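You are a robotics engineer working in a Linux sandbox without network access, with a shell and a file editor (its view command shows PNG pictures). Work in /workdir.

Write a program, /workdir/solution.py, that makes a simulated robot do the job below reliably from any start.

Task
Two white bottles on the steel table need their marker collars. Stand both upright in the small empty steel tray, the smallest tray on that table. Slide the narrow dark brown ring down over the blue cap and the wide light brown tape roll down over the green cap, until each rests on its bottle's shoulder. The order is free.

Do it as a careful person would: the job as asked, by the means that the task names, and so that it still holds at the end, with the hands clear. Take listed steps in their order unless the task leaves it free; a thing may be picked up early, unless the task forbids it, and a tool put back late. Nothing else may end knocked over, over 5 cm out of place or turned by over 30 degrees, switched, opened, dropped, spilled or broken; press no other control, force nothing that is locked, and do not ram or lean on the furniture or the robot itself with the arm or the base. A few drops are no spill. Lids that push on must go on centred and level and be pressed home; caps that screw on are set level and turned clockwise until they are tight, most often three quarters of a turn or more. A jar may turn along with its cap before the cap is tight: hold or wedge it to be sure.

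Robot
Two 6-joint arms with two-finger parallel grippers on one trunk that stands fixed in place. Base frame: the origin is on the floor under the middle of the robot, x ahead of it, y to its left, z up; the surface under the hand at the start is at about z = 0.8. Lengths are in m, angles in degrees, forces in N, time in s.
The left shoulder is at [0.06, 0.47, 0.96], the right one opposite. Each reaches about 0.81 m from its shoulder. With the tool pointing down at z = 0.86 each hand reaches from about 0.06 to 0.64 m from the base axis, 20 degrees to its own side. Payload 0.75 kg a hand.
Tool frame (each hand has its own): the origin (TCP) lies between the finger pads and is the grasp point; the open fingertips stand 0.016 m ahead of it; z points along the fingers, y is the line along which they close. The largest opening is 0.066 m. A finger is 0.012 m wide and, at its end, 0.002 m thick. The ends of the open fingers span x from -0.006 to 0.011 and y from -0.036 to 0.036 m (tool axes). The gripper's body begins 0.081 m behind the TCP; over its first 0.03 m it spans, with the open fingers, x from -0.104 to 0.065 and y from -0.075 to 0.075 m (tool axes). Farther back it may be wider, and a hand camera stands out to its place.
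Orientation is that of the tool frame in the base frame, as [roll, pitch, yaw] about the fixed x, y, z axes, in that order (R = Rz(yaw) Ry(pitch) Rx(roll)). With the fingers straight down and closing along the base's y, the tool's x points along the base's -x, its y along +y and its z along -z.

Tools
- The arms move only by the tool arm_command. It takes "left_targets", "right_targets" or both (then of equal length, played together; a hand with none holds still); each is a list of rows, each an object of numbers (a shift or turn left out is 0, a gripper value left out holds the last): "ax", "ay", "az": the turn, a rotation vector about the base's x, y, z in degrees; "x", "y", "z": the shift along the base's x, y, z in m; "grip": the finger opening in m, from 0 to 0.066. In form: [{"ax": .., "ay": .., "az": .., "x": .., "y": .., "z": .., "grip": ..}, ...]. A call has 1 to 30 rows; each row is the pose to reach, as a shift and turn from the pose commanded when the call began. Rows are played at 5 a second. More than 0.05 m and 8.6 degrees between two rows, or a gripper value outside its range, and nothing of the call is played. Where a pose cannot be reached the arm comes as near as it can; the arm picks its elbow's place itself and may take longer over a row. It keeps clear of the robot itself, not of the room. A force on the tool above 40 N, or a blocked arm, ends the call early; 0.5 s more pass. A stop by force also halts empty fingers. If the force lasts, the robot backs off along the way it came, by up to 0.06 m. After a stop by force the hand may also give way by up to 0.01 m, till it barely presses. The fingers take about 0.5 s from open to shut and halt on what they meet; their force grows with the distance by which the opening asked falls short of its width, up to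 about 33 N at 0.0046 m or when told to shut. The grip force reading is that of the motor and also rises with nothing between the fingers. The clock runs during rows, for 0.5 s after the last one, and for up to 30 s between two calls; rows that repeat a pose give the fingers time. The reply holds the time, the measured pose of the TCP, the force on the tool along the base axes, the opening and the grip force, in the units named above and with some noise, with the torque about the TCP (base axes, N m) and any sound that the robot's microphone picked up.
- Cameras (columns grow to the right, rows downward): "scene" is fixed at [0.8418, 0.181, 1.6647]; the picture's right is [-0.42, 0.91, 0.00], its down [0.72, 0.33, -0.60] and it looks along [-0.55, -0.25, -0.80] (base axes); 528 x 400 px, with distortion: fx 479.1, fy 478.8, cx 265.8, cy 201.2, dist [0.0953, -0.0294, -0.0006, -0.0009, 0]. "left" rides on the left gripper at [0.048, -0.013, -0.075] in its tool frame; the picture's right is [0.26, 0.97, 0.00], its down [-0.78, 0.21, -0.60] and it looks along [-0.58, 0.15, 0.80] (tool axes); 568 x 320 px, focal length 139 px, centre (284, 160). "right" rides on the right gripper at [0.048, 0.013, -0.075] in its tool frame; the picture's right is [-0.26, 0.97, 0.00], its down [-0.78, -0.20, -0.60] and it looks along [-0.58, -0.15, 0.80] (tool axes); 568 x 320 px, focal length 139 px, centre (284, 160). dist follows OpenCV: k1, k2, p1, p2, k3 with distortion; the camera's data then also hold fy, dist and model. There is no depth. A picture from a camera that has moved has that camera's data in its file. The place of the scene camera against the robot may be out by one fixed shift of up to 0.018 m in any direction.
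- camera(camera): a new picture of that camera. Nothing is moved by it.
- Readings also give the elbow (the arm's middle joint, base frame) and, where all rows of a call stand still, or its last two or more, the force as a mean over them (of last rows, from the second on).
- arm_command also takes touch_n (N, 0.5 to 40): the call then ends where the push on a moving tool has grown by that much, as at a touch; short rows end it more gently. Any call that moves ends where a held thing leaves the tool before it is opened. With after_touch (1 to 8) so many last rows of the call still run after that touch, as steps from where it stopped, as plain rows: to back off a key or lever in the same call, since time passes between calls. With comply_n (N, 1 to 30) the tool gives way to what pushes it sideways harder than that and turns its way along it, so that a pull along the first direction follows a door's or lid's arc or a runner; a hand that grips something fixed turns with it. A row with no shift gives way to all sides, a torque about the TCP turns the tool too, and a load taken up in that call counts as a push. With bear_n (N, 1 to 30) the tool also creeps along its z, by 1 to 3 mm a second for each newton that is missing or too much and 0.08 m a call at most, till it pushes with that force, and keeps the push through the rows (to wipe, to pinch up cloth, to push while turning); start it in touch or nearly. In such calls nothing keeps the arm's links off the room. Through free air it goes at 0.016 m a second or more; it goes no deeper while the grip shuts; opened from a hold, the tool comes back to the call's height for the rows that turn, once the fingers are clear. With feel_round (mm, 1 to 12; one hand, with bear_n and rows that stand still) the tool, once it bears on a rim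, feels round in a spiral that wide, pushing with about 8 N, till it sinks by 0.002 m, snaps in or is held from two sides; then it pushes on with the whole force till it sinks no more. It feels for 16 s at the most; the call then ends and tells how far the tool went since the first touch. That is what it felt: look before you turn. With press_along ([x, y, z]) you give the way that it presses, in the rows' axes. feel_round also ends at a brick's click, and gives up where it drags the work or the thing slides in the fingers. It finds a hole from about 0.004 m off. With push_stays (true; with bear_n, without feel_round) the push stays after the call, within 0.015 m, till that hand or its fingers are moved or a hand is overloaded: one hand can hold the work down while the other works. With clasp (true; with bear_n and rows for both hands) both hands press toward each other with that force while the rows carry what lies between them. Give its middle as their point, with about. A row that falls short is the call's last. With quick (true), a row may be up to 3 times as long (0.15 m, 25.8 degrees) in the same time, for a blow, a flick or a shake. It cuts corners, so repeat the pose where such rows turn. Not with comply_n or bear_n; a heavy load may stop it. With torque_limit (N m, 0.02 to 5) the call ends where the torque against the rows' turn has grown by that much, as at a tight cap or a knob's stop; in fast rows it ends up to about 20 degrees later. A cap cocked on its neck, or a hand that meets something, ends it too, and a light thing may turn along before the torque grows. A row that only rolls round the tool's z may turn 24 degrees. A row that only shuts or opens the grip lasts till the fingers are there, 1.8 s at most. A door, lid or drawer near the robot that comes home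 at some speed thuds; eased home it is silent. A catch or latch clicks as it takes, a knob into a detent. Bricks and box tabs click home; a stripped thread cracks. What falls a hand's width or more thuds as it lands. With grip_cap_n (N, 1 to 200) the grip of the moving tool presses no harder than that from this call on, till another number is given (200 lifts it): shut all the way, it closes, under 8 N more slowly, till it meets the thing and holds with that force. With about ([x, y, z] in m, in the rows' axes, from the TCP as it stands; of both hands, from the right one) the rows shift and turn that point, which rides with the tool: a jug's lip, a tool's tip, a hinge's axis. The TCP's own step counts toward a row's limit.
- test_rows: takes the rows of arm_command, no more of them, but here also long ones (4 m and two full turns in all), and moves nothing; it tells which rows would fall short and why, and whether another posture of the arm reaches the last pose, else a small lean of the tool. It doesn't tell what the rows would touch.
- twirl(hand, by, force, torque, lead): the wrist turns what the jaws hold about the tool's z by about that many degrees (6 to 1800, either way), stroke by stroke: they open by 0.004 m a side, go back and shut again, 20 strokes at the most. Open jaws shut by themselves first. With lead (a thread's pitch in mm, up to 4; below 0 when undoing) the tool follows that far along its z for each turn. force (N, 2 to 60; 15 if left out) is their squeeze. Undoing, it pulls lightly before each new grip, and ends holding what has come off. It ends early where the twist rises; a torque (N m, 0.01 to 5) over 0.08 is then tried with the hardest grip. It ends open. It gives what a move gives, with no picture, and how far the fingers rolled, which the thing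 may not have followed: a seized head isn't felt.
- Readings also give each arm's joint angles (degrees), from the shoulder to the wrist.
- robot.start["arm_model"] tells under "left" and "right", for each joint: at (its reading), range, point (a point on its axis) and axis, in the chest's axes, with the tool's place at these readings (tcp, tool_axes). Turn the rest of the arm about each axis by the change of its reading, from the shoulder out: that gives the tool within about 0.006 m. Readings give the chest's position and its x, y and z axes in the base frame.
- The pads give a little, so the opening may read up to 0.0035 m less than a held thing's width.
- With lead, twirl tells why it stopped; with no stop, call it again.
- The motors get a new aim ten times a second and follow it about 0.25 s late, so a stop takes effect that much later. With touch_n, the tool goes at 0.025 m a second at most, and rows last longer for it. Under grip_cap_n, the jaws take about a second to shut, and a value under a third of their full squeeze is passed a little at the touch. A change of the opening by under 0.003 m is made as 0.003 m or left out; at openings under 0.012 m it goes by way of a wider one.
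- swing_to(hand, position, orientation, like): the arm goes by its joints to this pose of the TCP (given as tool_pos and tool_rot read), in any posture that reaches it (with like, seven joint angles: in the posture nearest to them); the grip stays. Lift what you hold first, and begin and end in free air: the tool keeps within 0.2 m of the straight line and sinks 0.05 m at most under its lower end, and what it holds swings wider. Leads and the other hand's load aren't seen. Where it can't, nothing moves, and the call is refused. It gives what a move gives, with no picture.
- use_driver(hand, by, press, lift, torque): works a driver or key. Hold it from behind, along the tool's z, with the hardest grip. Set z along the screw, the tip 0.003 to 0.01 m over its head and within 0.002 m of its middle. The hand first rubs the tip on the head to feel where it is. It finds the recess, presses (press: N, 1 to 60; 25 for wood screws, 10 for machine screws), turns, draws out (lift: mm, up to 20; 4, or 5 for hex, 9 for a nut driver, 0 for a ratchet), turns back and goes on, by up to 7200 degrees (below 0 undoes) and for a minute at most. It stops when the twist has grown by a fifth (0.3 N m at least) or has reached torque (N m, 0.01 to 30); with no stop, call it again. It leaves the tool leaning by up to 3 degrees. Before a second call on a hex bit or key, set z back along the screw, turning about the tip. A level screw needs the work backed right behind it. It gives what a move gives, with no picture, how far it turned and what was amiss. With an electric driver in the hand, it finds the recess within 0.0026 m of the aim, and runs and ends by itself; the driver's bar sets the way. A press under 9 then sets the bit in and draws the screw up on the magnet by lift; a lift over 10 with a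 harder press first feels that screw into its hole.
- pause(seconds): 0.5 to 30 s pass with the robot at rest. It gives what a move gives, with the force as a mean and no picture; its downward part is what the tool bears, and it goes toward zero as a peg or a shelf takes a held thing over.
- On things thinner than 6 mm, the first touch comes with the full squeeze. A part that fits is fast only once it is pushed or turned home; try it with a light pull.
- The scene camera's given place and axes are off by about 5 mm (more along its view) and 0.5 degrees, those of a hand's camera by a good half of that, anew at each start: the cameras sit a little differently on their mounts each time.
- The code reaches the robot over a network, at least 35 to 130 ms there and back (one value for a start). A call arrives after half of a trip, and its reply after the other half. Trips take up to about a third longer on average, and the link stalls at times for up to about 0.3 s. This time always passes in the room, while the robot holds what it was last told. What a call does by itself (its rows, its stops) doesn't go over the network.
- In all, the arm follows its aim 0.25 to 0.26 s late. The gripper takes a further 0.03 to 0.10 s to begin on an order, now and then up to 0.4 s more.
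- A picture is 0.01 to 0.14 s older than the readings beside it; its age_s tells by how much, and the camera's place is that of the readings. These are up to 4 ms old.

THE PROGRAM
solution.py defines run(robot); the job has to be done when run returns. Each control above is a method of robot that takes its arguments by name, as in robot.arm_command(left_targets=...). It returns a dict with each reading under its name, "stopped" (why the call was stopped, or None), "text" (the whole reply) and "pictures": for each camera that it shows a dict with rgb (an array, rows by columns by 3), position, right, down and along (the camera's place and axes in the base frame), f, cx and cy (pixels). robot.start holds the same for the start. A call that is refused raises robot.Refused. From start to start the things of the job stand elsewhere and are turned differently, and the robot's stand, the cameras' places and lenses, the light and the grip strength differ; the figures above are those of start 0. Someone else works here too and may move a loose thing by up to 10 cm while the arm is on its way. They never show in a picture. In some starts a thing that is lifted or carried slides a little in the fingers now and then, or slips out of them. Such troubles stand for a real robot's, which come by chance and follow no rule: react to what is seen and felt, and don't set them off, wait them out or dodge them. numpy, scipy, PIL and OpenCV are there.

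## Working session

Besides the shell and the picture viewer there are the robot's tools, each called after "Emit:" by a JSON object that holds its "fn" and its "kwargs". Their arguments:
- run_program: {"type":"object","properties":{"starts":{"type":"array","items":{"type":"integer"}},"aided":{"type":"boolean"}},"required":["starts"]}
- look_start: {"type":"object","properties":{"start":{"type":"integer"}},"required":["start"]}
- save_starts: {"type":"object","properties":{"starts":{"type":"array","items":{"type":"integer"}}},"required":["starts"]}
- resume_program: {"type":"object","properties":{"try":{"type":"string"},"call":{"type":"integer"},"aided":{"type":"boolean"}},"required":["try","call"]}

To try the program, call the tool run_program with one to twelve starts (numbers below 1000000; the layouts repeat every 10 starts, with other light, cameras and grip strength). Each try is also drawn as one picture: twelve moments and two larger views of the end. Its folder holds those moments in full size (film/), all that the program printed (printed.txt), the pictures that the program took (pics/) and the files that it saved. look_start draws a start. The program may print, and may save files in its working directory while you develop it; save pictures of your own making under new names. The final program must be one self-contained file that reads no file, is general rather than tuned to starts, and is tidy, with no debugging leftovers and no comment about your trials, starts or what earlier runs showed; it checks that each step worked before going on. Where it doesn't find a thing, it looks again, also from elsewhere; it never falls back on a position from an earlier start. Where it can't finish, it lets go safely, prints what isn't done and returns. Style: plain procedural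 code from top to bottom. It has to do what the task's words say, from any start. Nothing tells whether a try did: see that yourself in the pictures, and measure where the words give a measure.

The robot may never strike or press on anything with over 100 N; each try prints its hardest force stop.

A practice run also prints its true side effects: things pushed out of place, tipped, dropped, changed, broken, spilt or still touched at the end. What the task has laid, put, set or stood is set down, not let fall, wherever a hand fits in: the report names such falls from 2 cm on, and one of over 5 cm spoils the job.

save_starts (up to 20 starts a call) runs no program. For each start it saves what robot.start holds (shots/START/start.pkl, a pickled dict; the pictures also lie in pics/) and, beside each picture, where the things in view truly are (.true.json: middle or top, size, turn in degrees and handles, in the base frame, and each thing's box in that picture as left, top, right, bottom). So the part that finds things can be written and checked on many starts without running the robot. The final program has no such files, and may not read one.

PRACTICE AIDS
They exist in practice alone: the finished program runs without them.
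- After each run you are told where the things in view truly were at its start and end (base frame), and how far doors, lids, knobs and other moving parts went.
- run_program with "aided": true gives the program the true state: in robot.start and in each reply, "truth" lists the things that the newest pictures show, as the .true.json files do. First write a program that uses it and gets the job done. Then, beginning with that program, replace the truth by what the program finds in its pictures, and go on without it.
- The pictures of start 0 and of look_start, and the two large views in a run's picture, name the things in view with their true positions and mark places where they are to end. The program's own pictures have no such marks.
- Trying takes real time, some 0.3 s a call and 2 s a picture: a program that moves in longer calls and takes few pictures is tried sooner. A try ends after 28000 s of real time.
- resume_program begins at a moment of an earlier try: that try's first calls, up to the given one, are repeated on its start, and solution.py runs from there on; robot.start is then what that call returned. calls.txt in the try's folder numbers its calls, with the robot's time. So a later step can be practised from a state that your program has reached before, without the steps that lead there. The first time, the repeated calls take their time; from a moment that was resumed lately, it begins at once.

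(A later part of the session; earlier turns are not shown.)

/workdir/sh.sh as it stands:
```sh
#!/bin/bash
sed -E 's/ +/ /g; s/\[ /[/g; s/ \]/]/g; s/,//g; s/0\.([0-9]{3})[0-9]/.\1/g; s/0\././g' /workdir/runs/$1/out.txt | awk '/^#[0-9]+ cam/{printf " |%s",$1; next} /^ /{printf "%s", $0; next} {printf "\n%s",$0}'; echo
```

```bash
cd /workdir && cat src/e_plan.py src/f_job.py
```

```text
# ---------------------------------------------------------------- planning

def grasp_offset(name, side, frame):
    """From the TCP to the top of an upright thing held by its cap or, on one side, by its wall."""
    thing = THINGS[name]
    return 0.005 * frame[:, 2] + side * (thing["radius"] + thing["bore"]) / 2 * frame[:, 1] + 0.01 * UP


def on_a_bottle(name, top):
    return name in COLLARS and top[2] > TABLE_Z + 3 * RING_HEIGHT


def approach_opening(name, top):
    return min(wall(name) + (0.014 if on_a_bottle(name, top) else 0.034), OPEN)


def carry_height(name):
    """The height of a carried thing's top: a bottle just clears the tray's rim, a ring the bottles."""
    below = TRAY_FLOOR + THINGS["blue"]["height"] if name in COLLARS else TRAY_RIM
    return TABLE_Z + below + 0.02 + THINGS[name]["height"]


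def beside_cap(name, side, frame):
    """From above a cap to where a held ring leaves it in plain view."""
    return side * (THINGS[name]["radius"] + 0.036) * unit(flat(frame[:, 1]))


def raised(name, top, axis, part):
    """A tilted thing's top when it is raised part way to upright about its lowest edge, and that turn."""
    edge = top - THINGS[name]["height"] * axis + THINGS[name]["body"] * unit(np.cross(axis, np.cross(axis, UP)))
    raising = turn_onto(axis, UP, part)
    return edge + raising @ (top - edge), raising


def clearance(state, points, apart_from):
    """How far each point lies from the tray's rim, the robot's base and the known things."""
    outside = np.abs(tray_coordinates(state, points)[:, :2]) - TRAY_HALF + 0.01
    gaps = [np.maximum(np.abs(outside.max(axis=1)) - 0.01, points[:, 2] - TABLE_Z - TRAY_RIM),
            np.maximum(points[:, 0] - BASE_FRONT, points[:, 2] - BASE_TOP)]
    for name in set(state["axes"]) - {"tray", apart_from}:
        thing, offsets = THINGS[name], points - place_of(state, name)
        along = offsets @ state["axes"][name]
        radial = np.sqrt(np.abs(np.sum(offsets ** 2, axis=1) - along ** 2))
        gaps += [np.maximum.reduce([radial - radius, along + drop, -along - thing["height"]])
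                 for radius, drop in ((thing["radius"], 0.0), (thing["body"], 0.035))]
    return np.min(gaps, axis=0)


def strain(state, hand, tcp, frame, name):
    """How awkward a pose is: stretched, cramped, with a straight or rolled wrist, or close to other things."""
    angles, twists = posture(hand, tcp, frame)
    reach = tcp - HAND_LENGTH * frame[:, 2] - SHOULDERS[hand]
    finger = np.vstack(FINGER_PARTS) + [0, approach_opening(name, tcp) / 2, 0]
    points = tcp + np.vstack([GRIPPER_BODY, finger, finger * [1, -1, 1]]) @ frame.T
    gaps = np.minimum(clearance(state, points, name), points[:, 2] - TABLE_Z)
    excess = [(np.linalg.norm(reach) - 0.53) / 0.012,
              (0.19 - np.linalg.norm(flat(reach))) / 0.02,
              (28 - angles[3]) / 5,
              (angles[3] - 112) / 3,
              (angle_between(twists[2, :3], twists[3, :3]) - 50) / 25,
              (angle_between(twists[3, :3], frame[:, 1]) - 100) / 15,
              (abs(frame[2, 1]) - 0.15) / 0.15,
              (0.03 - gaps[:len(GRIPPER_BODY)].min()) / 0.006,
              (0.015 - gaps[len(GRIPPER_BODY):].min()) / 0.004 * (not on_a_bottle(name, tcp))]
    return np.sum(np.maximum(excess, 0) ** 2)


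def best_frame(state, grasp, top, axis=UP):
    """The cost and the tool's axes, for the thing upright, with which a grasp best takes or leaves it here."""
    name, reach = grasp["name"], top - SHOULDERS[grasp["hand"]]
    tilted = axis[2] < 1.0
    best = (np.inf, None)
    for swing in sorted(range(-180, 180, 15) if tilted else range(-90, 91, 15), key=abs):
        frame = tool_frame(np.degrees(np.arctan2(reach[1], reach[0])) + swing, grasp["lean"])
        offset, tilt = grasp_offset(name, grasp["side"], frame), turn_onto(UP, axis)
        above = at_height(raised(name, top, axis, 1.0)[0], carry_height(name)) - offset
        stations = [(above, frame), (top - tilt @ offset, tilt @ frame),
                    (top + tilt @ (0.08 * way_out(frame) - offset), tilt @ frame)]
        if tilted:
            halfway, raising = raised(name, top, axis, 0.5)
            stations += [(halfway - raising @ tilt @ offset, raising @ tilt @ frame),
                         (at_height(stations[2][0], TRAVEL_Z), tilt @ frame)]
        if on_a_bottle(name, top):
            stations.append((above + beside_cap(name, grasp["side"], frame), frame))
        cost = turning = (swing / (150 if tilted else 50)) ** 2
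        for station in stations:
            if cost < min(best[0], MAX_STRAIN):
                cost = max(cost, turning + strain(state, grasp["hand"], *station, name))
        if cost < min(best[0], MAX_STRAIN):
            best = (cost, frame)
    return best


def plan_grasp(state, name, top, axis, goal):
    """The hand, lean and side of a ring with which a thing in this pose is best brought to a goal."""
    poses = [(top, axis)]
    if name in COLLARS and axis[2] < 0.3:
        poses.append((top - RING_HEIGHT * axis, -axis))
    best = dict(cost=np.inf)
    for hand, camera_side in zip(HANDS, (-1, 1)):
        for side in (camera_side, -camera_side) if name in COLLARS else (0,):
            for lean in range(10, 46 if name in COLLARS else 66, 5):
                grasp = dict(name=name, hand=hand, side=side, lean=lean)
                cost = ((lean - 15) / (15 if name in COLLARS else 30)) ** 2 + (side == -camera_side)
                if cost < best["cost"]:
                    cost += best_frame(state, grasp, goal)[0]
                for pose in poses if cost < best["cost"] else ():
                    taking, frame = best_frame(state, grasp, *pose)
                    if cost + taking < best["cost"]:
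                        best = dict(grasp, cost=cost + taking, pose=pose, frame=frame)
    return best


def goal_of(state, name):
    """Where a thing's top is to end: a ring's on its bottle, a bottle's in the tray, with room for its collar."""
    if name in COLLARS:
        return place_of(state, COLLARS[name]) + SEATS[name] * UP
    along, across = turn([0, 0, state["tray_yaw"]]).T[:2]
    middle = at_height(place_of(state, "tray"), TABLE_Z + TRAY_FLOOR + THINGS[name]["height"])
    along, across = along * np.sign(along[1]), -across * np.sign(across[0])
    places = np.array([middle + a * along + b * across for a in (0.07, -0.07, 0.08, -0.08) for b in (0.036, -0.036)])
    costs = np.linalg.norm(places - places[0 if name == "blue" else 2], axis=1)
    for other in set(state["axes"]) - {"tray", name}:
        if in_tray(state, place_of(state, other)):
            costs += 20 * np.maximum(0.125 - np.linalg.norm(flat(places - place_of(state, other)), axis=1), 0)
    return places[costs.argmin()]


def free_places(state, name, near):
    """Places on the table where a thing can stand well clear of all else, the nearest first."""
    places = np.array([(x, y, TABLE_Z + 0.02) for x in state["table_from"] + np.arange(0.03, 0.2, 0.03)
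                       for y in np.arange(-0.39, 0.4, 0.03)])
    places = places[clearance(state, places, name) > THINGS[name]["body"] + 0.035]
    places = [at_height(place, TABLE_Z + THINGS[name]["height"]) for place in places if not in_tray(state, place)]
    return sorted(places, key=lambda place: np.linalg.norm(flat(place - near)))


def choose_grasp(state, name):
    """A grasp to bring a thing to its goal or else to a stopover, from where another grasp does."""
    top, axis, goal = place_of(state, name), state["axes"][name], goal_of(state, name)
    best = dict(plan_grasp(state, name, top, axis, goal), stopover=None)
    between = np.array([state["table_from"], 0.0, 0.0])
    for place in free_places(state, name, between)[:6:2] + free_places(state, name, top)[:1]:
        if best["cost"] > 12 and not (upright(state, name) and np.linalg.norm(place - top) < 0.05):
            grasp = dict(plan_grasp(state, name, top, axis, place), stopover=place)
            grasp["cost"] += 10 + plan_grasp(state, name, place, UP, goal)["cost"]
            best = min(best, grasp, key=lambda option: option["cost"])
    if not np.isfinite(best["cost"]):
        raise RuntimeError("no hand can take it")
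    return best


def way_round(state, name, source, goal):
    """Places to pass so that a carried bottle keeps clear of what stands higher than the tray's rim."""
    places, way = [], flat(goal - source)
    for other in set(state["axes"]) - {"tray", name}:
        lying = flat(state["axes"][other]) * THINGS[other]["height"] / 2
        middle = at_height(place_of(state, other) - lying, source[2])
        part = (middle - source) @ way / max(way @ way, 1e-9)
        aside = source + part * way - middle
        room = THINGS[name]["body"] + THINGS[other]["body"] + np.linalg.norm(lying) + 0.035
        if place_of(state, other)[2] + np.linalg.norm(lying) > TABLE_Z + 0.06 and 0 < part < 1 and aside @ aside < room ** 2:
            places += [middle + room * (unit(aside) + shift * unit(way)) for shift in (-0.4, 0.4)]
    return sorted(places, key=lambda place: place @ way)


# ---------------------------------------------------------------- handling

def held_top(state, hand):
    tcp, frame = true_pose(state, hand)
    return tcp + frame @ state[hand]["offset"]


def look_at_held(state, hand):
    """Measure how the held thing lies in the fingers; the view, with that thing marked as hiding."""
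    arm, view = state[hand], look(state, hand)
    thing = THINGS[arm["holds"]]
    tcp, frame = true_pose(state, hand)
    from_tool = dict(view, position=(view["position"] - tcp) @ frame, axes=view["axes"] @ frame)
    offset, axis, share = fit_held(from_tool, arm["holds"], arm["offset"], arm["axis"])
    print("  held", arm["holds"], "slid", np.round((offset - arm["offset"]) * 1000), "%.0f" % angle_between(axis, arm["axis"]), tcp + frame @ offset, "tilt %.0f %.2f" % (angle_between(frame @ axis, UP), share))  # DEV
    if share > 0.3:
        arm.update(offset=offset, axis=axis)
    hide(view, cylinder(held_top(state, hand), frame @ arm["axis"], thing["body"], thing["height"]))
    return view


def bring(state, hand, top, frame, step):
    """Move the top of the held thing to a place."""
    move(state, hand, top - frame @ state[hand]["offset"], frame, step)


def close_in(state, grasp):
    """Bring the open fingers round a thing in steps, each checked by the hand's camera."""
    name, hand = grasp["name"], grasp["hand"]
    top, axis = grasp["pose"]
    if not upright(state, name):
        set_place(state, name, top, 0.01, axis)
    tilt, width = turn_onto(UP, axis), approach_opening(name, top)
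    frame, out = tilt @ grasp["frame"], tilt @ way_out(grasp["frame"])
    offset = tilt @ grasp_offset(name, grasp["side"], grasp["frame"])
    hover = top - offset + 0.08 * out
    if hover[2] < TRAVEL_Z - 0.015:
        move(state, hand, at_height(hover, TRAVEL_Z), frame, 0.04)
    for height, step, within, tolerance in ((0.08, 0.03, 0.05, 0.025), (0.035, 0.015, 0.025, 0.007), (0.0, 0.012, 0.015, 0.004)):
        for _ in range(3):
            move(state, hand, place_of(state, name) - offset + height * out, frame, step, width)
            if not (spot if upright(state, name) else follow)(state, look(state, hand), name, within):
                raise RuntimeError("it is no longer where it was")
            miss = np.linalg.norm(place_of(state, name) - offset + height * out - true_pose(state, hand)[0])
            if miss < tolerance:
                break
        if miss > 2 * tolerance:
            raise RuntimeError("the fingers could not be lined up with it")


def pick_up(state, grasp):
    """Grip a thing, raise it upright if it has fallen, and lift it."""
    name, hand = grasp["name"], grasp["hand"]
    close_in(state, grasp)
    top, axis = place_of(state, name), state["axes"][name]
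    set_grip(state, hand, 0.0)
    if not grips(state, hand, name):
        set_grip(state, hand, approach_opening(name, top))
        raise RuntimeError("the fingers missed it")
    frame = true_pose(state, hand)[1]
    state[hand].update(holds=name, offset=grasp_offset(name, grasp["side"], grasp["frame"]) @ grasp["frame"], axis=axis @ frame)
    top = held_top(state, hand)
    if name not in COLLARS:
        for part in np.linspace(0, 1, int(angle_between(axis, UP) / 14) + 1)[1:]:
            place, raising = raised(name, top, axis, part)
            bring(state, hand, place, raising @ frame, 0.012)
            look_at_held(state, hand)
    lifted = at_height(raised(name, top, axis, float(name not in COLLARS))[0], carry_height(name))
    bring(state, hand, lifted, turn_onto(axis, UP) @ frame, 0.018)
    look_at_held(state, hand)


def carry(state, grasp, goal, beside=False):
    """Carry the held thing to above a goal, or beside that, as level as the arm allows; the tool's axes there."""
    name, hand = grasp["name"], grasp["hand"]
    arm, above = state[hand], at_height(goal, carry_height(name))
    frame = best_frame(state, grasp, goal)[1]
    if frame is None:
        raise RuntimeError("its place is out of reach")
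    frames = [turn_onto(frame @ arm["axis"], UP, part) @ frame for part in np.linspace(0, 0.9, 7)]
    frame = min(frames, key=lambda frame: (angle_between(frame @ arm["axis"], UP) / 2) ** 2
                + strain(state, hand, above - frame @ arm["offset"], frame, name))
    if name not in COLLARS:
        for place in way_round(state, name, at_height(held_top(state, hand), above[2]), above):
            bring(state, hand, place, frame, 0.012)
    bring(state, hand, above + beside * beside_cap(name, grasp["side"], frame), frame, 0.02 if name in COLLARS else 0.012)
    return frame


def let_go(state, hand, height):
    """Open the fingers just clear of the thing, draw them out and see that it stays."""
    name, state[hand]["holds"] = state[hand]["holds"], None
    set_place(state, name, at_height(held_top(state, hand), height), 0.01)
    tcp, frame = true_pose(state, hand)
    set_grip(state, hand, wall(name) + 0.009 if name in COLLARS else OPEN)
    move(state, hand, tcp + 0.06 * way_out(frame), frame, 0.012)
    if not spot(state, look(state, hand), name, 0.03):
        raise RuntimeError("it did not stay as it was put")


def stand_down(state, grasp, place=None):
    """Stand the held thing at a place on the table or else at its place in the tray."""
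    name, hand = grasp["name"], grasp["hand"]
    for _ in range(3):
        frame = carry(state, grasp, goal_of(state, name) if place is None else place)
        look_at_held(state, hand)
        spot_tray(state, look(state, "scene"))
        goal = goal_of(state, name) if place is None else place
        if np.linalg.norm(flat(goal - held_top(state, hand))) < 0.012 and angle_between(frame @ state[hand]["axis"], UP) < 6:
            break
    bring(state, hand, goal + 0.012 * UP, frame, 0.01)
    bring(state, hand, goal - 0.005 * UP, frame, 0.006)
    look_at_held(state, hand)
    if held_top(state, hand)[2] > goal[2] + 0.015:
        raise RuntimeError("it came to rest on something")
    let_go(state, hand, goal[2])


def slide_on(state, grasp):
    """Hold the ring beside its cap, measure both, and lower it over the cap onto the shoulder."""
    name, hand = grasp["name"], grasp["hand"]
    for _ in range(4):
        frame = carry(state, grasp, goal_of(state, name), True)
        expected = goal_of(state, name)
        if not spot(state, look_at_held(state, hand), COLLARS[name], 0.05):
            spot(state, look(state, "scene"), COLLARS[name], 0.12)
            continue
        goal = goal_of(state, name)
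        if np.linalg.norm(goal - expected) > 0.015 or angle_between(frame @ state[hand]["axis"], UP) > 9:
            continue
        bring(state, hand, at_height(goal, carry_height(name)), frame, 0.015)
        bring(state, hand, goal + (RING_HEIGHT + 0.012) * UP, frame, 0.01)
        for height in (0.025, -0.004):
            bring(state, hand, goal + height * UP, frame, 0.008)
            look_at_held(state, hand)
            if held_top(state, hand)[2] > goal[2] + max(height, 0) + 0.01:
                break
        else:
            let_go(state, hand, goal[2])
            return
        bring(state, hand, at_height(goal, carry_height(name)), frame, 0.012)
    raise RuntimeError("it could not be lined up with the cap")


def give_way(state, grasp):
    """After a trouble, set down what the hand still holds and park the hand."""
    name, hand = grasp["name"], grasp["hand"]
    for _ in range(3):
        try:
            if state[hand]["holds"]:
                top = held_top(state, hand)
                bring(state, hand, at_height(top, carry_height(name)), true_pose(state, hand)[1], 0.012)
                places = free_places(state, name, top)[:30:3] + [raised(name, *grasp["pose"], 1.0)[0]]
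                stand_down(state, grasp, min(places, key=lambda place: best_frame(state, grasp, place)[0]))
            park(state, hand)
            return
        except (RuntimeError, state["robot"].Refused) as trouble:
            print("TROUBLE give way", trouble)  # DEV
            print(f"While clearing the {hand} hand: {trouble}.")


def handle(state, name):
    """One go at bringing a thing to its goal, or to a stopover on the way there."""
    grasp = None
    try:
        grasp = choose_grasp(state, name)
        print("PLAN", name, grasp["hand"], grasp["side"], grasp["lean"], "%.1f" % grasp["cost"], grasp["stopover"])  # DEV
        pick_up(state, grasp)
        if grasp["stopover"] is None and name in COLLARS:
            slide_on(state, grasp)
        else:
            stand_down(state, grasp, grasp["stopover"])
        if grasp["stopover"] is None:
            state["done"].add(name)
    except (RuntimeError, state["robot"].Refused) as trouble:
        print("TROUBLE", name, trouble)  # DEV
        print(f"The {THINGS[name]['title']}: {trouble}.")
        state["failures"][name] += 1
        state["doubted"].add(name)
    if grasp:
        give_way(state, grasp)


def run(robot):
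    state = dict(robot=robot, reading=robot.start, axes={}, tray_yaw=0.0, table_from=None, done=set(), doubted=set(),
                 failures=dict.fromkeys(THINGS, 0), mean=np.zeros(33),
                 cov=np.diag(np.r_[JOINT_ERRORS, JOINT_ERRORS, SCENE_ERRORS, np.ones(15)] ** 2))
    for hand in HANDS:
        state[hand] = dict(play=np.zeros(4), load=0.0, holds=None, mount=None)
        park(state, hand)
        look(state, hand)
    for _ in range(MAX_ROUNDS):
        found = survey(state)
        ready = [name for name in ("green", "blue", "wide", "narrow")
                 if name in found - state["done"] and state["failures"][name] < MAX_FAILURES
                 and (COLLARS[name] in state["done"] if name in COLLARS else "tray" in found)]
        print("ROUND", sorted(found), ready)  # DEV
        if not ready:
            break
        if state["table_from"] is None:
            state["table_from"] = min(place_of(state, name)[0] for name in found)
        handle(state, min(ready, key=lambda name: state["failures"][name] // 3))
    undone = [THINGS[name]["title"] for name in THINGS if name not in state["done"]]
    print("Not done: " + ", ".join(undone) + "." if undone else "Both bottles stand in the tray with their collars on.")
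```

```bash
cd /workdir && ./sh.sh 012_start1 | cut -c1-330; ls runs/012_start1 runs/012_start1/film; cat pics.py replay.py dev.py
```

```text
 TRUE blue [.414 .379 .895] tilt 0 yaw -87.0 TRUE narrow [.253 .389 .824] tilt 0 yaw 84.0 TRUE green [.371 .007 .841] tilt 90 yaw 6.0 TRUE wide [.243 .133 .824] tilt 0 yaw 107.0
#1 l t=21 n=2 [.250 .469 1.1294] F11 w .066  |#2
#3 r t=22 n=2 [.248 -.469 1.1322] F5 w .066  |#4 |#5 spot scene blue [.422 .387 .99] .98 1.00 0 spot scene green [.416 .031 .97] .85 .57 0 spot scene wide [.252 .136 .848] .98 .96 2 spot scene narrow [.259 .395 .848] .79 .72 0 tray scene [.547 .141] 99.0 .73
ROUND ['blue' 'green' 'narrow' 'tray' 'wide'] ['green' 'blue']
PLAN green left 0 40 .7 None
#6 l t=26 n=11 [.383 .075 1.0709] F15 w .066  TRUE tray [.536 .136 .821] tilt 0 yaw 10.0
#7 l t=27 n=2 [.383 .072 1.0449] F8 w .066  |#8
TROUBLE green it is no longer where it was
The bottle with the green cap: it is no longer where it was.
#9 l t=28 n=2 [.369 .086 1.0759] F9 w .066 
#10 l t=31 n=11 [.249 .468 1.1325] F10 w .066  |#11 spot scene blue [.422 .387 .99] .98 1.00 0 spot scene wide [.252 .136 .848] .98 .96 2 spot scene narrow [.259 .395 .848] .78 .74 0 tray scene [.547 .141] 99.0 .73 |#12
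#13 l t=34 n=9 [.366 .145 1.1065] F22 w .066  |#14
#15 l t=36 n=10 [.252 .465 1.1327] F13 w .066  |#16 INSPECT green [.36 .068 .802] [.044 -.998 -.038] 2.55 1.00
ROUND ['blue' 'green' 'narrow' 'tray' 'wide'] ['green' 'blue']
TROUBLE green no hand can take it
The bottle with the green cap: no hand can take it. |#17 spot scene blue [.422 .387 .99] .98 1.00 0 spot scene wide [.252 .136 .848] .98 .95 2 spot scene narrow [.259 .395 .848] .79 .73 1 tray scene [.547 .141] 99.0 .73 |#18
#19 l t=44 n=9 [.365 .146 1.1082] F23 w .066  |#20
#21 l t=47 n=10 [.249 .469 1.1312] F9 w .066  |#22 INSPECT green [.361 .069 .806] [.055 -.998 -.044] 2.62 .97
ROUND ['blue' 'green' 'narrow' 'tray' 'wide'] ['green' 'blue']
TROUBLE green no hand can take it
The bottle with the green cap: no hand can take it. |#23 spot scene blue [.422 .387 .99] .98 1.00 0 spot scene wide [.252 .136 .848] .98 .94 2 spot scene narrow [.259 .395 .848] .78 .74 0 tray scene [.547 .141] 99.0 .73 |#24
#25 l t=54 n=9 [.367 .141 1.1062] F22 w .066  |#26
#27 l t=56 n=10 [.248 .468 1.1366] F13 w .066  |#28 INSPECT green [.36 .069 .805] [.025 -.998 -.055] 2.55 .99
ROUND ['blue' 'green' 'narrow' 'tray' 'wide'] ['green' 'blue']
PLAN blue left 0 20 .0 None
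#29 l t=59 n=7 [.403 .391 1.0616] F13 w .066  |#30 spot left blue [.41 .38 .986] .98 1.00 1
#31 l t=61 n=4 [.402 .383 1.0169] F8 w .066  |#32 spot left blue [.416 .383 .99] .98 .99 3
#33 l t=62 n=4 [.410 .380 .981] F7 w .066  |#34 spot left blue [.418 .383 .99] .98 .99 2
#35 l t=64 n=1 [.411 .380 .980] F7 w .036 
#36 l t=65 n=4 [.411 .380 1.0471] F15 w .036  TRUE blue [.416 .379 .962] tilt 1 yaw -86.0 |#37 held blue slid [-1. -. -2.] 0 [.419 .383 1.058] tilt 0 .85
#38 l t=68 n=10 [.506 .306 1.0399] F24 w .037  TRUE blue [.508 .301 .952] tilt 1 yaw -108.0
#39 l t=72 n=14 [.568 .156 1.0396] F40 w .037  TRUE blue [.569 .15 .952] tilt 1 yaw -108.0
#40 l t=72 n=8 [.568 .156 1.0398] F3 w .037 stopped in row 1 (left hand): the force on the tool passed its limit at 40 N (the readings are from after the stop); the commanded pose is now the mea
#41 l t=73 n=16 [.565 .158 1.0206] F30 w .037 stopped in row 3 (left hand): the force on the tool passed its limit at 40 N (the readings are from after the stop); the commanded pose is now the mea TRUE blue [.565 .153 .933] tilt 1 yaw -108.0
#42 l t=74 n=30 [.564 .158 1.024] F24 w .037 stopped in row 3 (left hand): the force on the tool passed its limit at 40 N (the readings are from after the stop); the commanded pose is now the mea TRUE blue [.565 .153 .937] tilt 1 yaw -108.0
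TROUBLE blue the arm was stopped
The bottle with the blue cap: the arm was stopped.
#43 l t=76 n=2 [.566 .157 1.0444] F11 w .037 stopped in row 2 (left hand): the force on the tool passed its limit at 40 N (the readings are from after the stop); the commanded pose is now the mea TRUE blue [.567 .151 .957] tilt 1 yaw -108.0
#44 l t=77 n=2 [.566 .157 1.0442] F34 w .037 
#45 l t=78 n=4 [.565 .162 1.0432] F39 w .037 stopped in row 2 (left hand): the force on the tool passed its limit at 40 N (the readings are from after the stop); the commanded pose is now the mea TRUE blue [.566 .156 .956] tilt 1 yaw -107.0
#46 l t=78 n=7 [.564 .161 1.041] F10 w .037 stopped in row 1 (left hand): the force on the tool passed its limit at 40 N (the readings are from after the stop); the commanded pose is now the mea TRUE blue [.565 .155 .953] tilt 1 yaw -107.0
#47 l t=79 n=14 [.565 .163 1.0395] F19 w .037 stopped in row 3 (left hand): the force on the tool passed its limit at 40 N (the readings are from after the stop); the commanded pose is now the mea TRUE blue [.566 .157 .952] tilt 1 yaw -106.0
TROUBLE give way the arm was stopped
While clearing the left hand: the arm was stopped.
#48 l t=80 n=2 [.566 .162 1.0409] F35 w .037 
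#49 l t=82 n=4 [.566 .170 1.0303] F18 w .037 stopped in row 3 (left hand): the force on the tool passed its limit at 40 N (the readings are from after the stop); the commanded pose is now the mea TRUE blue [.565 .165 .943] tilt 1 yaw -103.0
#50 l t=83 n=7 [.565 .176 1.032] F35 w .037 stopped in row 4 (left hand): the force on the tool passed its limit at 40 N (the readings are from after the stop); the commanded pose is now the mea TRUE blue [.566 .17 .945] tilt 1 yaw -101.0
#51 l t=85 n=11 [.563 .202 1.0471] F36 w .037  TRUE blue [.568 .196 .961] tilt 2 yaw -94.0
#52 l t=89 n=14 [.465 .338 1.0431] F20 w .037  TRUE blue [.47 .335 .956] tilt 1 yaw -92.0
#53 l t=90 n=4 [.425 .358 1.0409] F17 w .037  TRUE blue [.429 .355 .954] tilt 1 yaw -93.0 |#54 held blue slid [1. -. 1.] 0 [.432 .36 1.05] tilt 0 .78 |#55 tray scene [.543 .137] 99.0 .73
#56 l t=93 n=5 [.423 .357 .992] F3 w .037  TRUE blue [.426 .354 .905] tilt 1 yaw -93.0
#57 l t=94 n=3 [.427 .355 .982] F13 w .037  TRUE blue [.429 .353 .895] tilt 1 yaw -93.0 |#58 held blue slid [-. . -.] 2 [.434 .357 .992] tilt 1 .79
#59 l t=96 n=1 [.427 .355 .982] F5 w .066 
#60 l t=98 n=6 [.410 .362 1.0332] F10 w .066  |#61 spot left blue [.431 .357 .989] .98 .99 2
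#62 l t=99 n=2 [.402 .364 1.0712] F9 w .066 
#63 l t=100 n=5 [.247 .466 1.1306] F10 w .066  |#64 spot scene green [.348 .065 .805] .95 .66 0 spot scene wide [.247 .132 .848] .98 .94 2 spot scene narrow [.255 .391 .848] .78 .74 1 tray scene [.543 .136] 99.0 .72 |#65
#66 l t=102 n=4 [.345 .369 1.1086] F14 w .066  |#67
#68 l t=104 n=4 [.247 .461 1.1303] F12 w .066  |#69 INSPECT blue [.434 .356 .988] [.027 .004 1.] 3.15 1.00
ROUND ['blue' 'green' 'narrow' 'tray' 'wide'] ['green' 'blue']
PLAN blue left 0 20 .0 None
#70 l t=107 n=7 [.408 .362 1.0581] F14 w .066  |#71 spot left blue [.434 .358 .99] .98 1.00 1
#72 l t=108 n=3 [.417 .355 1.0167] F7 w .066  |#73 spot left blue [.434 .358 .99] .98 1.00 2
#74 l t=110 n=3 [.425 .356 .982] F8 w .066  |#75 spot left blue [.435 .358 .99] .97 .91 3
#76 l t=111 n=1 [.426 .356 .981] F6 w .036 
#77 l t=112 n=4 [.428 .356 1.0463] F15 w .036  TRUE blue [.431 .354 .961] tilt 1 yaw -93.0 |#78 held blue slid [-. . -3.] 0 [.437 .36 1.057] tilt 1 .81
#79 l t=114 n=8 [.497 .297 1.0407] F23 w .036  TRUE blue [.498 .294 .954] tilt 1 yaw -108.0
#80 l t=118 n=14 [.557 .147 1.0413] F1 w .036 stopped in row 14 (left hand): the force on the tool passed its limit at 40 N (the readings are from after the stop); the commanded pose is now the me TRUE blue [.557 .141 .955] tilt 1 yaw -108.0
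#81 l t=119 n=2 [.557 .148 1.0415] F10 w .036 
#82 l t=120 n=8 [.554 .151 1.0114] F30 w .036 stopped in row 3 (left hand): the force on the tool passed its limit at 40 N (the readings are from after the stop); the commanded pose is now the mea TRUE blue [.55 .148 .925] tilt 3 yaw -108.0
#83 l t=121 n=15 [.550 .154 1.0155] F38 w .036 stopped in row 3 (left hand): the force on the tool passed its limit at 40 N (the readings are from after the stop); the commanded pose is now the mea TRUE blue [.548 .15 .929] tilt 3 yaw -108.0
#84 l t=127 n=27 [.492 .198 1.0479] F26 w .036  TRUE blue [.495 .192 .963] tilt 1 yaw -108.0 |#85 held blue slid [-. -. .] 0 [.502 .2 1.058] tilt 1 .81 |#86 tray scene [.546 .138] 99.0 .60
#87 l t=130 n=6 [.490 .201 .995] F4 w .036  TRUE blue [.491 .196 .91] tilt 1 yaw -108.0
#88 l t=131 n=3 [.491 .200 .985] F10 w .036  TRUE blue [.491 .195 .899] tilt 1 yaw -109.0 |#89 held blue slid [1. . -.] 1 [.501 .202 .995] tilt 0 .83
#90 l t=133 n=1 [.491 .200 .985] F9 w .065 
#91 l t=134 n=6 [.478 .207 1.0355] F9 w .065  |#92 spot left blue [.499 .201 .994] .98 .99 2
#93 l t=136 n=2 [.472 .211 1.0716] F9 w .065 
#94 l t=138 n=9 [.242 .461 1.1321] F12 w .065  |#95 spot scene blue [.5 .199 .994] .98 .96 0 spot scene green [.352 .067 .805] .94 .64 0 spot scene wide [.251 .133 .848] .98 .94 2 spot scene narrow [.258 .392 .848] .78 .76 0 tray scene [.546 .14] 10.0 .68
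ROUND ['blue' 'green' 'narrow' 'tray' 'wide'] ['green' 'narrow']
PLAN narrow left -1 20 .9 None
#96 l t=142 n=12 [.278 .425 1.074] F7 w .065 
#97 l t=143 n=6 [.278 .418 .922] F8 w .038  |#98 spot left narrow [.262 .39 .849] .89 .90 0
#99 l t=145 n=4 [.285 .411 .878] F8 w .038  |#100 spot left narrow [.261 .392 .848] .86 .84 1
#101 l t=146 n=4 [.288 .402 .843] F8 w .038  |#102 spot left narrow [.261 .392 .849] .89 .87 1
#103 l t=147 n=1 [.288 .402 .842] F7 w .005  TRUE narrow [.252 .389 .826] tilt 3 yaw 83.0
#104 l t=150 n=12 [.289 .402 1.0556] F9 w .005  TRUE narrow [.254 .388 1.039] tilt 3 yaw 83.0 |#105 held narrow slid [-. 2. -4.] 2 [.263 .393 1.065] tilt 2 .84
#106 l t=154 n=15 [.470 .167 1.0489] F22 w .004  TRUE narrow [.451 .13 1.035] tilt 2 yaw 119.0 |#107 held narrow slid [-1. . -.] 2 [.461 .136 1.059] tilt 1 .84 spot left blue [.502 .2 .994] .98 .97 2
#108 l t=156 n=5 [.513 .230 1.0543] F7 w .004  TRUE narrow [.495 .194 1.04] tilt 3 yaw 12.0
#109 l t=157 n=2 [.510 .230 1.0382] F18 w .004  TRUE narrow [.491 .195 1.025] tilt 2 yaw 12.0
#110 l t=159 n=5 [.507 .230 1.0052] F7 w .004  TRUE narrow [.489 .194 .991] tilt 5 yaw 121.0 |#111 held narrow slid [1. -. -.] 4 [.497 .201 1.015] tilt 5 .89
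#112 l t=160 n=4 [.512 .231 .982] F17 w .004  TRUE blue [.496 .191 .9] tilt 4 yaw -109.0 TRUE narrow [.494 .194 .969] tilt 6 yaw 121.0 |#113 held narrow slid [-. . -1.] 1 [.502 .201 .993] tilt 5 .89
#114 l t=162 n=1 [.512 .232 .981] F9 w .014  TRUE blue [.491 .195 .899] tilt 0 yaw -109.0 TRUE narrow [.489 .197 .967] tilt 3 yaw 123.0
#115 l t=164 n=6 [.498 .230 1.035] F9 w .014  |#116 spot left narrow [.498 .203 .991] .76 .78 2
#117 l t=165 n=2 [.491 .235 1.073] F10 w .014 
#118 l t=168 n=9 [.244 .463 1.132] F13 w .065  |#119 spot scene narrow [.499 .202 .991] .75 .76 2 spot scene green [.354 .068 .805] .94 .63 0 spot scene wide [.253 .134 .848] .98 .97 2 tray scene [.547 .14] 99.0 .62
ROUND ['blue' 'green' 'narrow' 'tray' 'wide'] ['green']
TROUBLE green no hand can take it
The bottle with the green cap: no hand can take it. |#120 spot scene narrow [.499 .202 .991] .75 .75 2 spot scene wide [.253 .134 .848] .98 .96 2 tray scene [.547 .14] 99.0 .62 |#121
#122 l t=175 n=9 [.359 .150 1.1071] F22 w .065  |#123
#124 l t=177 n=9 [.243 .464 1.1303] F11 w .065  |#125 INSPECT green [.373 .094 .838] [-.073 .997 -.034] 2.87 .99
ROUND ['blue' 'green' 'narrow' 'tray' 'wide'] ['green']
TROUBLE green no hand can take it
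The bottle with the green cap: no hand can take it. |#126 spot scene narrow [.499 .202 .991] .75 .77 2 spot scene wide [.254 .134 .848] .98 .96 2 tray scene [.547 .14] 99.0 .62 |#127
#128 l t=187 n=9 [.360 .145 1.1076] F23 w .065  |#129
#130 l t=190 n=9 [.243 .464 1.1305] F12 w .065  |#131 INSPECT green [.374 .093 .838] [-.071 .997 -.025] 2.88 .96
ROUND ['blue' 'green' 'narrow' 'tray' 'wide'] ['green']
TROUBLE green no hand can take it
The bottle with the green cap: no hand can take it. |#132 spot scene narrow [.499 .202 .991] .75 .75 2 spot scene wide [.254 .135 .848] .98 .96 2 tray scene [.547 .14] 99.0 .62
ROUND ['blue' 'narrow' 'tray' 'wide'] []
Not done: bottle with the green cap wide tape roll.
runs/012_start1:
calls.txt
film
film.png
log.pkl
out.txt
pics
printed.txt
solution.py

runs/012_start1/film:
00_0s.png
01_22s.png
02_36s.png
03_47s.png
04_56s.png
05_74s.png
06_100s.png
07_118s.png
08_138s.png
09_168s.png
10_184s.png
11_196s.png
import sys
from dev import *
# usage: pics.py scale cols run:n,n,n ...
k=float(sys.argv[1]); ims=[]
for a in sys.argv[3:]:
    run,ns=a.split(':')[:2]; crop=[int(x) for x in a.split(':')[2].split(',')] if a.count(':')>1 else None
    for n in ns.split(','):
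        L=pickle.load(open(f'/workdir/runs/{run}/log.pkl','rb')); im=list(L[int(n)][2]['pictures'].values())[0]['rgb'][:,:,::-1].copy()
        if crop: im=im[crop[1]:crop[3],crop[0]:crop[2]]
        im=cv2.resize(im,None,fx=k,fy=k,interpolation=cv2.INTER_CUBIC); cv2.putText(im,run[9:]+'#'+n,(5,18),0,0.6,(0,255,255),2); ims.append(im)
cv2.imwrite('/workdir/v/z.png',tile(ims,int(sys.argv[2])))
import sys,io,contextlib
from dev import *
TN={v:k for k,v in NAMES.items()}; TN['steel freezing tray']='tray'
class End(BaseException): pass
class Fake:
    class Refused(Exception): pass
    def __init__(s,L): s.L=L; s.i=0; s.start=L[0][2]; s.th={}; s.tr(s.start)
    def tr(s,r):
        for t in r.get('truth') or []:
            if t['name'] in TN: s.th[TN[t['name']]]=t
    def __getattr__(s,k):
        def f(**kw):
            s.i+=1
            if s.i>=len(s.L) or s.L[s.i][0]!=k or s.L[s.i][1].get('camera')!=kw.get('camera'): raise End()
            s.tr(s.L[s.i][2]); return s.L[s.i][2]
        return f
def collect(run):
    """replays a run with its own program; returns the fit_thing calls"""
    L=pickle.load(open(run+'/log.pkl','rb')); G={}; exec(open(run+'/solution.py').read().split('import pickle as _pk')[0],G); f=Fake(L); out=[]
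    o=G['fit_thing']
    def ft(view,name,top,*a,**k):
        t=f.th.get(name); who=sys._getframe(1).f_code.co_name
        if t: out.append(dict(run=run,i=f.i,who=who,cam=view['camera'],pos=view['position'].copy(),axes=view['axes'].copy(),clear=np.packbits(view['clear']>0),name=name,top=top.copy(),a=a,k=k,centre=np.array(t['centre']),tilt=t.get('tilt')))
        return o(view,name,top,*a,**k)
    G['fit_thing']=ft
    with contextlib.redirect_stdout(io.StringIO()):
        try: G['run'](f)
        except End: pass
    return out
def cases(runs,G):
    for run in runs:
        c=run+'/cases.pkl'
        if not os.path.exists(c): pickle.dump(collect(run),open(c,'wb'))
        L=pickle.load(open(run+'/log.pkl','rb')); last=None
        for x in pickle.load(open(c,'rb')):
            if x['i']!=last: v=G['make_view'](L[x['i']][2]['pictures'][x['cam']]); last=x['i']
            v.update(position=x['pos'],axes=x['axes'],camera=x['cam'],clear=np.unpackbits(x['clear'])[:v['light'].size].reshape(v['light'].shape).astype(np.float32))
            yield x,v
import pickle,json,numpy as np,cv2,glob,os
def load(s):
    d=pickle.load(open(f'/workdir/shots/{s}/start.pkl','rb'))
    th={}
    for c in ('scene','left','right'):
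        for t in json.load(open(f'/workdir/shots/{s}/pics/000_{c}.true.json'))['things']: th[t['name']]=t
    return d,th
def proj(p,X):
    X=np.atleast_2d(X)-np.array(p['position'])
    z=X@np.array(p['along']); x=X@np.array(p['right'])/z; y=X@np.array(p['down'])/z
    if p.get('dist') is not None:
        k1,k2,p1,p2,k3=p['dist']; r=x*x+y*y; g=1+k1*r+k2*r*r+k3*r**3
        x,y=x*g+2*p1*x*y+p2*(r+2*x*x), y*g+p1*(r+2*y*y)+2*p2*x*y
    return np.stack([p['cx']+p['f']*x,p['cy']+p.get('fy',p['f'])*y],1)
def circ(c,r,z,n=60):
    a=np.linspace(0,2*np.pi,n)
    return np.stack([c[0]+r*np.cos(a),c[1]+r*np.sin(a),np.full(n,z)],1)
def tile(ims,cols):
    h=max(i.shape[0] for i in ims); w=max(i.shape[1] for i in ims)
    ims=[cv2.copyMakeBorder(i,0,h-i.shape[0],0,w-i.shape[1],0) for i in ims]
    while len(ims)%cols: ims.append(np.zeros_like(ims[0]))
    return np.vstack([np.hstack(ims[i:i+cols]) for i in range(0,len(ims),cols)])
NAMES={'blue':'saline bottle','green':'peptone bottle','narrow':'nearly spent tape roll','wide':'spare tape roll'}
def ttop(th,n):
    t=th[NAMES[n]]; H={'blue':.19,'green':.17}.get(n,.048); return np.array(t['centre'])+[0,0,H/2]
def src():
    return ''.join(open(f).read() for f in sorted(glob.glob('/workdir/src/[a-y]_*.py')))
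np.set_printoptions(precision=1,suppress=True,linewidth=200)
```

```bash
cd /workdir && python3 pics.py 1.4 2 012_start1:5,14,16,123
```

```text
(no output)
```

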